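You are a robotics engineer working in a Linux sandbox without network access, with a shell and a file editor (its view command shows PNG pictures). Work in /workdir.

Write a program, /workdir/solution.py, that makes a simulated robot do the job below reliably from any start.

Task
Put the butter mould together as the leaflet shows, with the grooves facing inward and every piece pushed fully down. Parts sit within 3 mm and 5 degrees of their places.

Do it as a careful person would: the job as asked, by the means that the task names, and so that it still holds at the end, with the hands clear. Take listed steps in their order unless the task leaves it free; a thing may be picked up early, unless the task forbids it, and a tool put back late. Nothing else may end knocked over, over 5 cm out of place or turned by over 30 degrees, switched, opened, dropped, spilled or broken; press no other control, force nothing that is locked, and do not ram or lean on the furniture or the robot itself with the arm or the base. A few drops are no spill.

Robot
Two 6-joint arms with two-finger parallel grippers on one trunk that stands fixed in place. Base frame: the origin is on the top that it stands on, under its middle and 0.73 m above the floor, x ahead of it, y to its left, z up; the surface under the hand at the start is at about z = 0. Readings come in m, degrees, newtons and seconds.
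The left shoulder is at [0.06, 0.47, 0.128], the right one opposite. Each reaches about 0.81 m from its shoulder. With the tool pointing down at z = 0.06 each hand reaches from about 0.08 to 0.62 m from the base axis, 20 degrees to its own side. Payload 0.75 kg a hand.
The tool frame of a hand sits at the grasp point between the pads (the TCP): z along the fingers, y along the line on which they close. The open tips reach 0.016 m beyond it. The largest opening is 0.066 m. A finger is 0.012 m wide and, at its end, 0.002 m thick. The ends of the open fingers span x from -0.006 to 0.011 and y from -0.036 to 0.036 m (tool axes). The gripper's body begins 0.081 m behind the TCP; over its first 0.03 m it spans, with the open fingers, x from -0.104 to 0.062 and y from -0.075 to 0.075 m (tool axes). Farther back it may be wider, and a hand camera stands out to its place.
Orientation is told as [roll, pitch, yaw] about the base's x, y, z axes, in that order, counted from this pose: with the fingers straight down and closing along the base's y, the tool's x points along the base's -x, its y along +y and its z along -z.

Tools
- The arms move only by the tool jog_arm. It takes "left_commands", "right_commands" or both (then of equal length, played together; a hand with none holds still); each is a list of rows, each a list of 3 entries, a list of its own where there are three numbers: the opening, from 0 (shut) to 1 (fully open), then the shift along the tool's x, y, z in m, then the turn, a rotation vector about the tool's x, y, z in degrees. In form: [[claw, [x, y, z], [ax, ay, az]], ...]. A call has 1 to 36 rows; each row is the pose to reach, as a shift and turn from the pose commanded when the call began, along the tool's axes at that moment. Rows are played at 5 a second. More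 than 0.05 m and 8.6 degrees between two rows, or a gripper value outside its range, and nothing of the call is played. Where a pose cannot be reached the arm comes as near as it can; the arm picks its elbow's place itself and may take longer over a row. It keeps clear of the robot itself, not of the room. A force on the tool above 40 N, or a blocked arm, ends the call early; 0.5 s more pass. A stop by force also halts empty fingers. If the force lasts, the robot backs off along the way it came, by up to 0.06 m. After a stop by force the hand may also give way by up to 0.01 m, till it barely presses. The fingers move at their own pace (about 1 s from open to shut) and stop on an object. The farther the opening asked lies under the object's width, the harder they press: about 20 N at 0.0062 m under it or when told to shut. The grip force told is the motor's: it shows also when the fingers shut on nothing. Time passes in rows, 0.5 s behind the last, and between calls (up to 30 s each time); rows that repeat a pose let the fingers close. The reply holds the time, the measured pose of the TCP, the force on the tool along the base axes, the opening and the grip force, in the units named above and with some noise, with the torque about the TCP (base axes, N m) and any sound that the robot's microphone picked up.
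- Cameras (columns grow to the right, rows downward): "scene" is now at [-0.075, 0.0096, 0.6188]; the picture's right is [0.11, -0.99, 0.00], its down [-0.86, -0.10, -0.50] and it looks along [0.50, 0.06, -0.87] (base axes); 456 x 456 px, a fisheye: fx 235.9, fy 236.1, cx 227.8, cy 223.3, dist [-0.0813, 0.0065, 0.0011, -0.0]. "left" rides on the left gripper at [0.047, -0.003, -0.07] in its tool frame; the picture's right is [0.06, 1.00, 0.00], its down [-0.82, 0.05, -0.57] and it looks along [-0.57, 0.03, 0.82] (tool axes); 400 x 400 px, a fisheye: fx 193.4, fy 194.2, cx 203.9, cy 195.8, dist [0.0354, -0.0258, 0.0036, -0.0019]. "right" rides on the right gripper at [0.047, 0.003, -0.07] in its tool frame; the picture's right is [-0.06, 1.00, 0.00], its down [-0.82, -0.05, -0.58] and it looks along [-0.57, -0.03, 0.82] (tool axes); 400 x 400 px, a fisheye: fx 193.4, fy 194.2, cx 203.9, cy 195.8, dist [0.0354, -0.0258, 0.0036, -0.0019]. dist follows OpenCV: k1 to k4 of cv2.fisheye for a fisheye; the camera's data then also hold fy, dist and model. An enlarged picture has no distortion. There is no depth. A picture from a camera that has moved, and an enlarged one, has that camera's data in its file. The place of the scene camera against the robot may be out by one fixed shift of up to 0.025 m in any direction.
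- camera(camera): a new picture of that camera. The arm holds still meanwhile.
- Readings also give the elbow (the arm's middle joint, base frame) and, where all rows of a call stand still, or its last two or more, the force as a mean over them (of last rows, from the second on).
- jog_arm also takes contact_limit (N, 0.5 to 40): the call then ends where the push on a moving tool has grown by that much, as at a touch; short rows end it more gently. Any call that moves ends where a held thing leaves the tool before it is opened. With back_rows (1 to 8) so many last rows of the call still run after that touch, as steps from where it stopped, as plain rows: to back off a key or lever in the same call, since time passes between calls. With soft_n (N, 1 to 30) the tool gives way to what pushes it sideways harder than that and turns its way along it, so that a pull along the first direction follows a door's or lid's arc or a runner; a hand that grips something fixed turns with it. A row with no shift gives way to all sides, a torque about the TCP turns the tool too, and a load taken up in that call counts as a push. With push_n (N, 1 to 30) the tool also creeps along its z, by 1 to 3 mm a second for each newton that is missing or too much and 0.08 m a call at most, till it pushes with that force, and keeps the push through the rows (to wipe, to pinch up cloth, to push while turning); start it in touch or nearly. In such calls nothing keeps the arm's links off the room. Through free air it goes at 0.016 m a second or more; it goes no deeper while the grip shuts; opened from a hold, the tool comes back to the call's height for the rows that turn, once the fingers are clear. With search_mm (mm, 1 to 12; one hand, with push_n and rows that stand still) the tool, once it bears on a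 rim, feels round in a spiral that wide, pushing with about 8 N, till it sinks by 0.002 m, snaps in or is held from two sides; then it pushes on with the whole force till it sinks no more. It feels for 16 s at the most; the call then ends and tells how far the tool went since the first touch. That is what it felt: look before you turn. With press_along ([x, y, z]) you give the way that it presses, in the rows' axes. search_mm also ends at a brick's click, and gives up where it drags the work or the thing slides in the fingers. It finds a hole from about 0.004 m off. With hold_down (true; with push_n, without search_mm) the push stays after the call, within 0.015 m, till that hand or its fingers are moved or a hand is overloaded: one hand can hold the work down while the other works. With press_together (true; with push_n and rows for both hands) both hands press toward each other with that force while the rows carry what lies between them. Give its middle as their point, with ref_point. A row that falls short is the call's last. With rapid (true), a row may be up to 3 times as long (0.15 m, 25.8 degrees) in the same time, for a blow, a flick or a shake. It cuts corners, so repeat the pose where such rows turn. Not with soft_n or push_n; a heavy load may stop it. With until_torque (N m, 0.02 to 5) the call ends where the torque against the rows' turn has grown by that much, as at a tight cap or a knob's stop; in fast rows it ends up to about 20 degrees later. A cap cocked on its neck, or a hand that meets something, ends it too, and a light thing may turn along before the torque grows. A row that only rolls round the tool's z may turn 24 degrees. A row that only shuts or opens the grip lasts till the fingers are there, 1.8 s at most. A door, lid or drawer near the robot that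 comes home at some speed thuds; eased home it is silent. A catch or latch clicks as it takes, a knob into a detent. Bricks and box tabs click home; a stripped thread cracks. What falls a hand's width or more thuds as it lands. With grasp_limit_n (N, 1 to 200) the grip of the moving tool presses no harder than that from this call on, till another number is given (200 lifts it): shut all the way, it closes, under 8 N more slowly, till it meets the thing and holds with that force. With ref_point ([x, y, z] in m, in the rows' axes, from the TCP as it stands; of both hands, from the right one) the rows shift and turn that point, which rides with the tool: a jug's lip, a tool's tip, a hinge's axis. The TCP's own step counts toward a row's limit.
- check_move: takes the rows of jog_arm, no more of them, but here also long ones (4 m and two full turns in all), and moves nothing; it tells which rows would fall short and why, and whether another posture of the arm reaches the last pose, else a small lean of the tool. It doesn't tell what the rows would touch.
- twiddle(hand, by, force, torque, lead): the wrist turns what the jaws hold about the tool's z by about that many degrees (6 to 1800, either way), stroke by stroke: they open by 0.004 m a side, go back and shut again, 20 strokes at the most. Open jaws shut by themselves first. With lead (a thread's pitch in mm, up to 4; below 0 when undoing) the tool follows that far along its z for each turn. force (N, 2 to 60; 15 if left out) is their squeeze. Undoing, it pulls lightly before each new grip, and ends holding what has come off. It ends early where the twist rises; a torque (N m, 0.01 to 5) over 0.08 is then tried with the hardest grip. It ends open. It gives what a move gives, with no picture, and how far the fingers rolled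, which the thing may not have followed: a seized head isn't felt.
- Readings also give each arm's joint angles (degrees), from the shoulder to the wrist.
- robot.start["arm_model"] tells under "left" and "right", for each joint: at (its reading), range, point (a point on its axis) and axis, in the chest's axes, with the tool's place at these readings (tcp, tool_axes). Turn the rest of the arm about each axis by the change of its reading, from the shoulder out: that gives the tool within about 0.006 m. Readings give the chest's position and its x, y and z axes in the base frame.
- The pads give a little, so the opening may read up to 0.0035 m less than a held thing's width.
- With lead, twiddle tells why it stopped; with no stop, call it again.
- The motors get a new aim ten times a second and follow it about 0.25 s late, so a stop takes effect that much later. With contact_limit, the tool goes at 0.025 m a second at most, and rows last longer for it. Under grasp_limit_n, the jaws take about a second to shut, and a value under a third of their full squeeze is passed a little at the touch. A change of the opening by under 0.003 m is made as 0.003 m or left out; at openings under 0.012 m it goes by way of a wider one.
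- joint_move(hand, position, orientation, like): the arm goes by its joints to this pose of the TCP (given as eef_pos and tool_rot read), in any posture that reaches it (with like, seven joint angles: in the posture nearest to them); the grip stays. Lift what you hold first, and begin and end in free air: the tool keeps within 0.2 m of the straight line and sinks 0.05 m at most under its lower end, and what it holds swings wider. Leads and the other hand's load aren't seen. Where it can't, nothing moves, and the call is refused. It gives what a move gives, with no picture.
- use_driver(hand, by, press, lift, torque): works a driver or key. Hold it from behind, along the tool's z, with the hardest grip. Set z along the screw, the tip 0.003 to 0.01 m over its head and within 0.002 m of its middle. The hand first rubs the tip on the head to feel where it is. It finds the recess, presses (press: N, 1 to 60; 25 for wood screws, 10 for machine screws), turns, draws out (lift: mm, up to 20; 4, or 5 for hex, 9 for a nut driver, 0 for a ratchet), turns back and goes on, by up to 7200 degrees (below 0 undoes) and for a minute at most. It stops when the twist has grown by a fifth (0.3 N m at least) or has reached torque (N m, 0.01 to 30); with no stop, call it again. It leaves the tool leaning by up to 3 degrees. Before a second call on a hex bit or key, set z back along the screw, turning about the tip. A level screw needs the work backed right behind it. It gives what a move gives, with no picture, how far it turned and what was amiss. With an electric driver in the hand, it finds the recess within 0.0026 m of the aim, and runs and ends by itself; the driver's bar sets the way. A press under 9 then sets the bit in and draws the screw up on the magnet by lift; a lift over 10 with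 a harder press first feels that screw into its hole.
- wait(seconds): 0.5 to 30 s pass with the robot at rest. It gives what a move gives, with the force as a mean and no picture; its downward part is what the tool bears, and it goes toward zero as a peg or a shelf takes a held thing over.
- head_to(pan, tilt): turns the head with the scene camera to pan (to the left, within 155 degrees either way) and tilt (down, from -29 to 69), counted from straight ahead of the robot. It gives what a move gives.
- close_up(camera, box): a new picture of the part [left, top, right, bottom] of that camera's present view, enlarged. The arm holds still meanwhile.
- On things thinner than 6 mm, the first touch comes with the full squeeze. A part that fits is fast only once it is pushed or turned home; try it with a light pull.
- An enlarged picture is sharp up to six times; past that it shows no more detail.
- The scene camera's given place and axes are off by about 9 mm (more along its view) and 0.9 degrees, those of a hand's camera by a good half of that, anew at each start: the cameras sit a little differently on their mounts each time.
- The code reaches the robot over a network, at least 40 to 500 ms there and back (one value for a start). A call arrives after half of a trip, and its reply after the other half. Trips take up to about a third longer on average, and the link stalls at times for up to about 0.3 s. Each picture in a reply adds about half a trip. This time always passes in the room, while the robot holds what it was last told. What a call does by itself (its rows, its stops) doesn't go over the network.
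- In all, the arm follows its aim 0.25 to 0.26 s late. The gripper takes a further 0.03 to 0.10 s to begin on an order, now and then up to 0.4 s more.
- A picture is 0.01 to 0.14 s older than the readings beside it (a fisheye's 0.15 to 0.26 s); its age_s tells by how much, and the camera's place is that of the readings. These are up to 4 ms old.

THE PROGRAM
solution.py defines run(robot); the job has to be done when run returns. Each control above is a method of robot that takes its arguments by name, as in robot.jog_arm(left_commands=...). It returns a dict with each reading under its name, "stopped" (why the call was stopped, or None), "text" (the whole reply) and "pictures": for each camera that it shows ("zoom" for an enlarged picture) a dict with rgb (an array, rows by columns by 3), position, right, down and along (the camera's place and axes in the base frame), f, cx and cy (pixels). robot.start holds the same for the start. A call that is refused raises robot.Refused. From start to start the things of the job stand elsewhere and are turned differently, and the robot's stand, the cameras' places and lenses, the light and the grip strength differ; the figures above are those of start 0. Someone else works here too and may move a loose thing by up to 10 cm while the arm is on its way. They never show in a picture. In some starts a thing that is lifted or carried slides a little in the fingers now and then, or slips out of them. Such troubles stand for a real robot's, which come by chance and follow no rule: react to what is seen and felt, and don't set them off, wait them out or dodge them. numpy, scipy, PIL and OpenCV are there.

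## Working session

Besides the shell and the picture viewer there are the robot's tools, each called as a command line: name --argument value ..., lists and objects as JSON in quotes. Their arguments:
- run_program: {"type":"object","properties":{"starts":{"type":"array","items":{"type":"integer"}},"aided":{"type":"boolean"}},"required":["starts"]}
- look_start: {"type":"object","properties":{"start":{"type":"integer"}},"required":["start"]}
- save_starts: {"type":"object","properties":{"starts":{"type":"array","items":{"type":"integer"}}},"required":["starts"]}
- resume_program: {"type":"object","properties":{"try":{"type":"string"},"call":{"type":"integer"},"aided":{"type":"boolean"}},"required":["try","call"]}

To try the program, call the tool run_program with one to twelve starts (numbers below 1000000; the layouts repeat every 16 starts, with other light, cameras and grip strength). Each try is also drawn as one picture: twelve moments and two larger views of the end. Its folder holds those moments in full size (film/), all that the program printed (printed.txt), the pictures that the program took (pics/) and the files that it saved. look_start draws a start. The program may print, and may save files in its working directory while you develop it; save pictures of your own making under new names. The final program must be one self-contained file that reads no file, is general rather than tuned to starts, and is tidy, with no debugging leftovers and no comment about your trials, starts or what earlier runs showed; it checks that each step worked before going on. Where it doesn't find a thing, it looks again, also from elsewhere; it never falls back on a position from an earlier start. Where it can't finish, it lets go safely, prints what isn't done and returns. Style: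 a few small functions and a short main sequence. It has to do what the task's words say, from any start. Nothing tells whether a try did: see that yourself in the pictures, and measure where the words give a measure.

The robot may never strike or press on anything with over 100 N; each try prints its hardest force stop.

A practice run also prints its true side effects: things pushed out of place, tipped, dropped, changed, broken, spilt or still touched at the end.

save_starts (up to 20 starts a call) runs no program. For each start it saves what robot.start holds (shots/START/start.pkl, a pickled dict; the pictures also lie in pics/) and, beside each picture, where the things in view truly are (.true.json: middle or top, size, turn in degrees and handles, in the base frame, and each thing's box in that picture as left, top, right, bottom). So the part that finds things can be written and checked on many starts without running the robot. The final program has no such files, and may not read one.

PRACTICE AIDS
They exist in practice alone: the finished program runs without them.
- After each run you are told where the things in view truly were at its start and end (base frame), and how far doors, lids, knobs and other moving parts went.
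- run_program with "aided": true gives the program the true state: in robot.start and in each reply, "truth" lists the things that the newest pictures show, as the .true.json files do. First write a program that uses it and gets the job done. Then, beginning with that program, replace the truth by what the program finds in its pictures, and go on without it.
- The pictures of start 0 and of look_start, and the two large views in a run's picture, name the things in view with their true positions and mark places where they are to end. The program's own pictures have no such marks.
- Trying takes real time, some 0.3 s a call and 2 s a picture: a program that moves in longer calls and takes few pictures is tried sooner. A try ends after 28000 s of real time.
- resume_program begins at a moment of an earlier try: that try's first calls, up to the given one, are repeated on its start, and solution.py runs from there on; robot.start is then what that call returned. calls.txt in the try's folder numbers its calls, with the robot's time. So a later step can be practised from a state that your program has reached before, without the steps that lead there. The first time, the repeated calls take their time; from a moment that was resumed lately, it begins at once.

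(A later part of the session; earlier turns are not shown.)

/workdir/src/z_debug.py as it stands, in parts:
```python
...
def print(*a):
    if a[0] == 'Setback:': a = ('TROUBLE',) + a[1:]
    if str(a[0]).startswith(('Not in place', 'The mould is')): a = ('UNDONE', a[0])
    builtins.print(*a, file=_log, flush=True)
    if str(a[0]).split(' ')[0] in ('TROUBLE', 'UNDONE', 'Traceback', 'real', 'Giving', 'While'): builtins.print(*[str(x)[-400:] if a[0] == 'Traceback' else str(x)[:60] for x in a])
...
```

View /workdir/runs/046_start101/film.png

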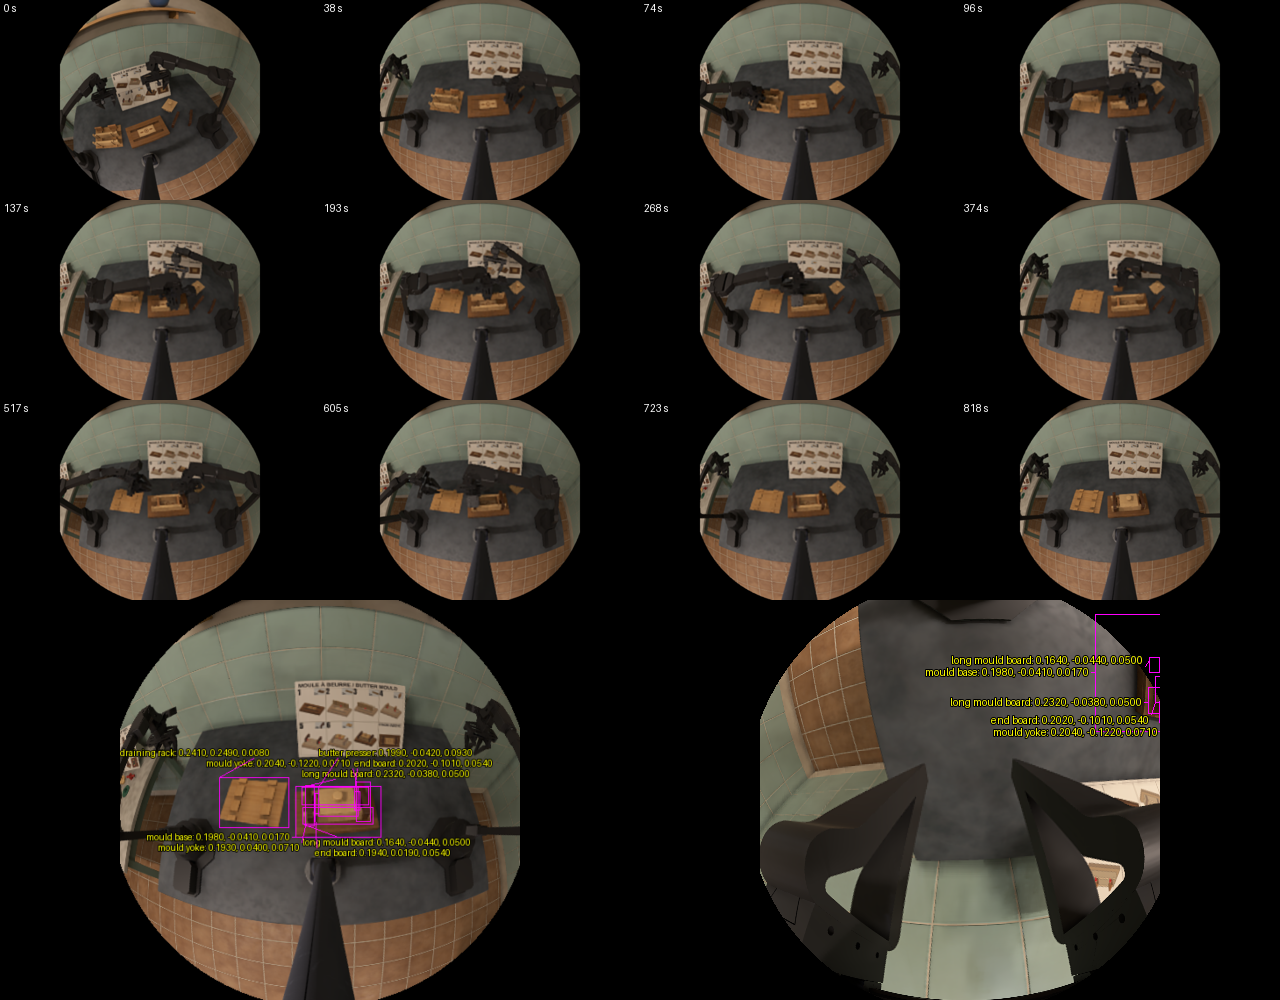

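View /workdir/runs/046_start104/film.png

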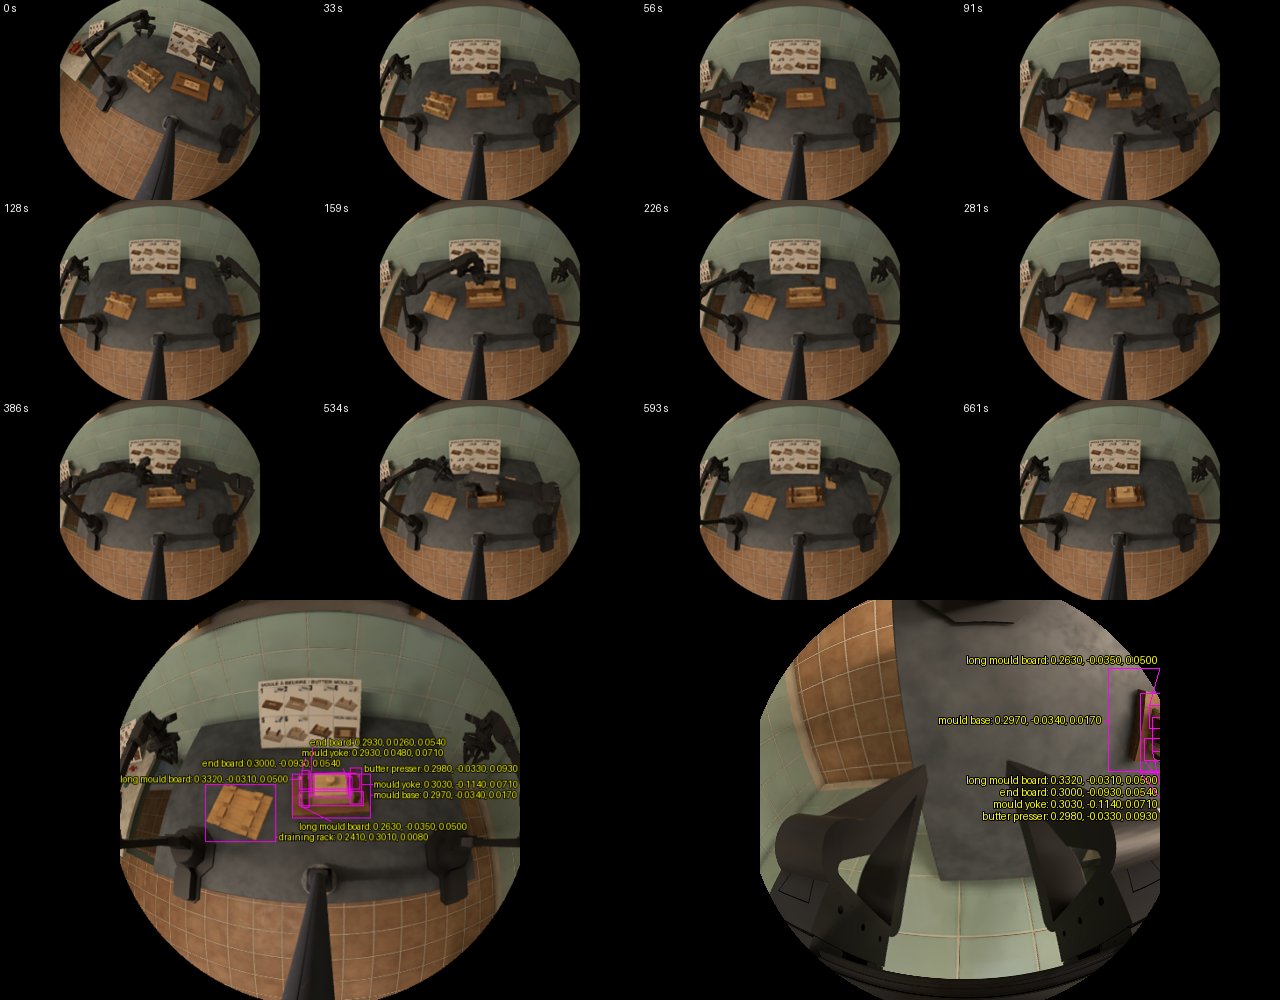

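```bash
cd /workdir/runs && head -3 046_start101/calls.txt | cut -c1-250; for d in 046_start10*; do echo "$d: $(grep -ci 'stopped\|left the tool\|thud' $d/calls.txt) flagged, $(cmp -s $d/solution.py ../solution.py && echo same file)"; done; grep -i -n 'stopped\|left the tool\|thud' 046_start10*/calls.txt | cut -c1-330; ls 046_start101/pics | head -5; ls 046_start101/pics | wc -l
```

```text
1 1.4 s head_to
2 2.6 s wait
3 2.9 s camera
046_start100: 0 flagged, same file
046_start101: 0 flagged, same file
046_start102: 0 flagged, same file
046_start103: 0 flagged, same file
046_start104: 0 flagged, same file
046_start105: 0 flagged, same file
046_start106: 0 flagged, same file
046_start107: 0 flagged, same file
046_start108: 0 flagged, same file
046_start109: 0 flagged, same file
000_left.json
000_left.png
000_right.json
000_right.png
000_scene.json
446
```

```bash
cd /workdir/runs && python - <<'E'
# survey = six close-ups in a row; list what happens between surveys
for s in (101,104):
    L=[l.split() for l in open(f'046_start{s}/calls.txt')]
    print(s); i=0; seg=[]
    code={'close_up':'c','joint_move':'m','jog_arm':'J','wait':'w'}
    txt=''.join(code.get(l[3],'?') for l in L)
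    import re
    marks=[m.start() for m in re.finditer('c{6,}',txt)]+[len(txt)]
    for a,b in zip(marks,marks[1:]): print('  call',a+1,L[a][1],'s',txt[a:b])
E
ls 046_start101/pics | grep png | tr '\n' ' ' | cut -c1-3000; cat 046_start101/pics/$(ls 046_start101/pics | grep json | sed -n 30p)
```

```text
101
  call 9 11.2 s ccccccJmmwcJwccmmJmmwcJwccmmw
  call 38 50.5 s ccccccJmmmmwccmmwccJJmJcmmmmmmmmmwcccmmmmmmmmwcccJJwcccmJwcccmmJJwcccmJJwcccwmmmmmmm
  call 122 152.0 s ccccccJmwccmmwccJJmJcmmmmmmwcccmmmmmmmmwcccJJJwcccmJJwcccwmmmmmm
  call 186 230.8 s ccccccJmmmwccmmwccJJmJcmmmmmmmmmwcccmmJJJJJwcccmJJwcccwmmmmm
  call 246 307.9 s ccccccJmmmwccmmwccJJmJcmcmmJJmJJwmmmmm
  call 284 354.0 s ccccccJmmmmwccmmmmwccmmwccJJmJcmmmmmmmmmwcccmmmmwcccmmmmJwcccmJwcccmmmmJJJJJJwcccmJJwcccwmmmmm
  call 378 470.4 s ccccccJmmmwccmmwccJJmJcmmmmmmmwcccmmmmwcccmmmmmmJJJJwcccmJJwcccwmmmmmm
  call 448 559.1 s ccccccJmmwccmmwccJJmJcmmmmmmwcccmmmmmmwcccmmmmJJJwcccmJwcccmmJJJJJJwcccmJJwcccwmmmmmm
  call 533 666.8 s ccccccJmmmmwccmmmmwccJJmJwmmmm
  call 563 702.4 s ccccccJmwcmJmmmmwccmmwccJJJmJcmmmmmmmmmwcccmmmmmmwcccmmJJwcccmJJwcccwmmmmmm
  call 638 816.1 s cccccc
104
  call 8 9.1 s ccccccJmmwcJwccmmJmmwcJwccmmw
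  call 37 44.6 s ccccccJmmmwccmmwccJJJJmJcmmmmmmmmmmwcccmmmmwcccmmmmmmJJJwcccmJJwcccwmmmmmm
  call 111 129.4 s ccccccJmmmwccmmwccJJJmJcmmmmmmmwcccmmmmmmmmwcccmmJJJwcccmJJwcccwmmmmmmmm
  call 183 210.0 s ccccccJmmmwccmmwccJJmJcmmmmmmmmwcccmmmmwcccmmJJJJJwcccmJJwcccwmmmmmm
  call 251 289.3 s ccccccJmmmwccmmwccJJJJmJcmmmcmmJmJJwmmm
  call 290 333.8 s ccccccJmmmmwccmmwccJJJJJmJcmmmmmmmmmmwcccmmmmwcccmmJJJJJJwcccmJJwcccwmmmmmm
  call 365 421.8 s ccccccJmmwccmmmmwccJJJJJmJcmmmmmwcccmmmmwcccJJJJwcccmJJwcccwmmmmm
  call 430 497.0 s ccccccJmmwccmmwccJJmJcmmmmmmwcccmmmmmmwcccmmmmJJJJJwcccmwmJJmmmm
  call 494 571.2 s ccccccJmmmwccmmwccJJmJcmmmmmmmmmmwcccmmmmwcccmmmmJJwcccmJJwcccwmmmmmmm
  call 564 659.3 s cccccc
000_left.png 000_right.png 000_scene.png 003_scene.png 010_zoom.png 011_zoom.png 012_zoom.png 013_zoom.png 014_zoom.png 015_zoom.png 022_zoom.png 025_zoom.png 026_zoom.png 035_zoom.png 039_zoom.png 040_zoom.png 045_zoom.png 046_zoom.png 047_zoom.png 048_zoom.png 049_zoom.png 050_zoom.png 059_zoom.png 060_zoom.png 065_zoom.png 066_zoom.png 072_zoom.png 086_zoom.png 087_zoom.png 088_zoom.png 100_zoom.png 101_zoom.png 102_zoom.png 107_zoom.png 108_zoom.png 109_zoom.png 114_zoom.png 115_zoom.png 116_zoom.png 123_zoom.png 124_zoom.png 125_zoom.png 132_zoom.png 133_zoom.png 134_zoom.png 144_zoom.png 145_zoom.png 146_zoom.png 147_zoom.png 148_zoom.png 150_zoom.png 154_zoom.png 155_zoom.png 160_zoom.png 161_zoom.png 167_zoom.png 176_zoom.png 177_zoom.png 178_zoom.png 189_zoom.png 190_zoom.png 191_zoom.png 197_zoom.png 198_zoom.png 199_zoom.png 205_zoom.png 206_zoom.png 207_zoom.png 216_zoom.png 217_zoom.png 218_zoom.png 219_zoom.png 220_zoom.png 221_zoom.png 228_zoom.png 229_zoom.png 233_zoom.png 234_zoom.png 240_zoom.png 252_zoom.png 253_zoom.png 254_zoom.png 264_zoom.png 265_zoom.png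 266_zoom.png 271_zoom.png 272_zoom.png 273_zoom.png 281_zoom.png 282_zoom.png 283_zoom.png 284_zoom.png 285_zoom.png 286_zoom.png 293_zoom.png 294_zoom.png 298_zoom.png 299_zoom.png 304_zoom.png 307_zoom.png 322_zoom.png 323_zoom.png 324_zoom.png 325_zoom.png 326_zoom.png 327_zoom.png 334_zoom.png 335_zoom.png 342_zoom.png 343_zoom.png 347_zoom.png 348_zoom.png 353_zoom.png 365_zoom.png 366_zoom.png 367_zoom.png 373_zoom.png 374_zoom.png 375_zoom.png 383_zoom.png 384_zoom.png 385_zoom.png 389_zoom.png 390_zoom.png 391_zoom.png 404_zoom.png 405_zoom.png 406_zoom.png 411_zoom.png 412_zoom.png 413_zoom.png 421_zoom.png 422_zoom.png 423_zoom.png 424_zoom.png 425_zoom.png 426_zoom.png 432_zoom.png 433_zoom.png 437_zoom.png 438_zoom.png 444_zoom.png 453_zoom.png 454_zoom.png 455_zoom.png 462_zoom.png 463_zoom.png 464_zoom.png 476_zoom.png 477_zoom.png 478_zoom.png 483_zoom.png 485_zoom.png 486_zoom.png 494_zoom.png 495_zoom.png 496_zoom.png 497_zoom.png 498_zoom.png 499_zoom.png 504_zoom.png 505_zoom.png 510_zoom.png 511_zoom.png 516_zoom.png 524_zoom.png 525_zoom.png 526_zoom.png 535_zoom.png 536_zoom.png 537_zoom.png 546_zoom.png 547_zoom.png 548_zoom.png 552_zoom.png 553_zoom.png 554_zoom.png 565_zoom.png 566_zoom.png 567_zoom.png 572_zoom.png 573_zoom.png 574_zoom.png 582_zoom.png 583_zoom.png 584_zoom.png 585_zoom.png 586_zoom.png 587_zoom.png 595_zoom.png 596_zoom.png 602_zoom.png 603_zoom.png 613_zoom.png 614_zoom.png 615_zoom.png 616_zoom.png 617_zoom.png 618_zoom.png 623_zoom.png 631_zoom.png 632_zoom.png 636_zoom.png 637_zoom.png 643_zoom.png 655_zoom.png 656_zoom.png 657_zoom.png 665_zoom.png 666_zoom.png 667_zoom.png 673_zoom.png 674_zoom.png 675_zoom.png 680_zoom.png 681_zoom.png 683_zoom.png 691_zoom.png 692_zoom.png 693_zoom.png 694_zoom.png 695_zoom.png 696_zoom.png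 
{"position": [0.3699, -0.0985, 0.1546], "right": [-0.2911, -0.9559, 0.0393], "down": [0.0056, 0.0395, 0.9992], "along": [-0.9567, 0.2911, -0.0062], "f": 178.3, "cx": 200.7, "cy": 295.9, "age_s": 0.206}
```

```bash
cd /workdir/runs && sed -n '548,572p' 046_start101/calls.txt | tr '\n' ';'; echo; sed -n '476,500p' 046_start104/calls.txt | tr '\n' ';'; echo; python - <<'E'
import glob,cv2,numpy as np
rows=[]
for s,calls in ((101,None),(104,None)):
    L=[l.split() for l in open(f'046_start{s}/calls.txt')]
    cu=[int(l[0]) for l in L if l[3]=='close_up']
    z=sorted(glob.glob(f'046_start{s}/pics/*_zoom.png'))
    print(s,len(cu),len(z))
    m=dict(zip(cu,z))
    want={101:[c for c in cu if 550<c<575],104:[c for c in cu if 478<c<500]}[s]
    print(want)
    ims=[]
    for c in want[:10]:
        im=cv2.resize(cv2.imread(m[c]),(300,300)); cv2.putText(im,f'{s}:{c}',(5,20),0,0.6,(0,255,255),2); ims.append(im)
    ims+=[np.zeros((300,300,3),np.uint8)]*(10-len(ims))
    rows+=[np.hstack(ims[:5]),np.hstack(ims[5:])]
cv2.imwrite('/workdir/dev/slips.png',np.vstack(rows))
E
```

```text
548 682.6 s joint_move;549 683.6 s joint_move;550 684.6 s joint_move;551 686.4 s wait;552 686.6 s close_up;553 687.0 s close_up;554 689.6 s jog_arm;555 691.2 s jog_arm;556 692.2 s joint_move;557 694.6 s jog_arm;558 696.4 s wait;559 697.9 s joint_move;560 699.4 s joint_move;561 700.8 s joint_move;562 702.2 s joint_move;563 702.4 s close_up;564 702.8 s close_up;565 703.2 s close_up;566 703.5 s close_up;567 703.9 s close_up;568 704.2 s close_up;569 722.7 s jog_arm;570 724.7 s joint_move;571 726.5 s wait;572 726.7 s close_up;
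476 548.2 s jog_arm;477 549.7 s jog_arm;478 551.2 s jog_arm;479 552.7 s jog_arm;480 553.7 s jog_arm;481 555.4 s wait;482 555.5 s close_up;483 555.8 s close_up;484 556.0 s close_up;485 559.0 s joint_move;486 560.8 s wait;487 561.7 s joint_move;488 562.8 s jog_arm;489 564.5 s jog_arm;490 566.0 s joint_move;491 567.5 s joint_move;492 569.4 s joint_move;493 571.1 s joint_move;494 571.2 s close_up;495 571.5 s close_up;496 571.7 s close_up;497 572.0 s close_up;498 572.2 s close_up;499 572.4 s close_up;500 578.0 s jog_arm;
101 219 219
[552, 553, 563, 564, 565, 566, 567, 568, 572]
104 188 188
[482, 483, 484, 494, 495, 496, 497, 498, 499]
```

View /workdir/dev/slips.png

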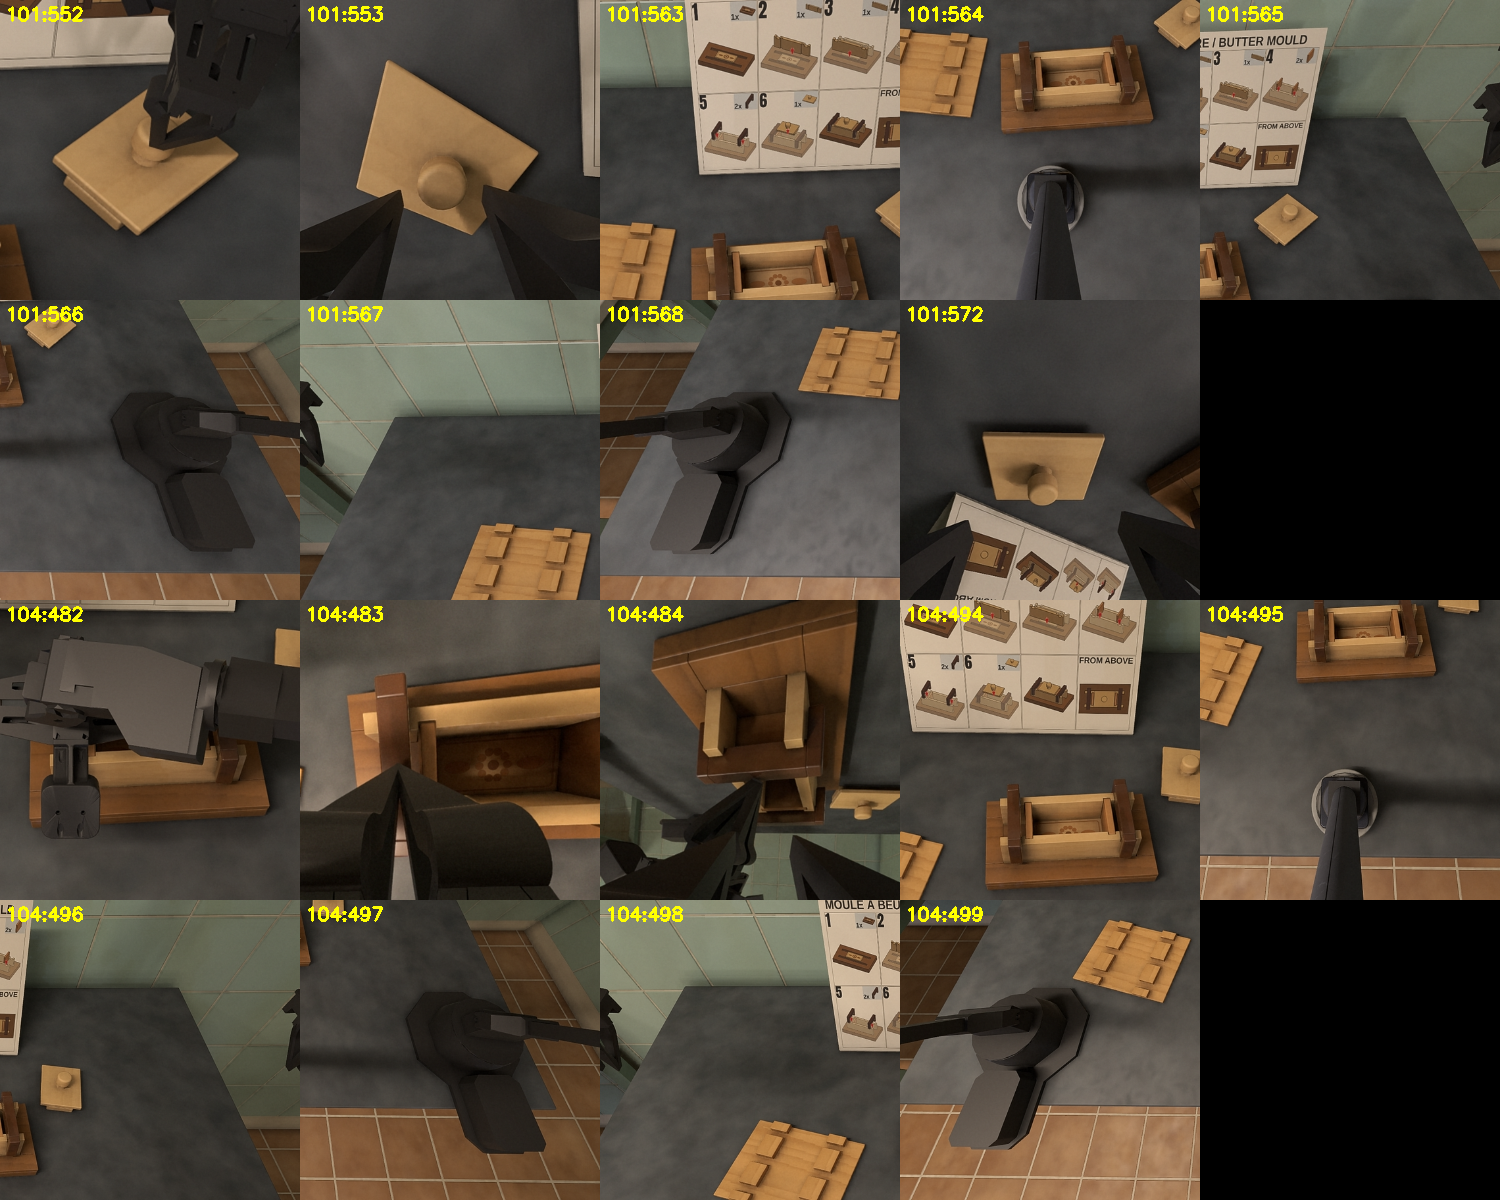

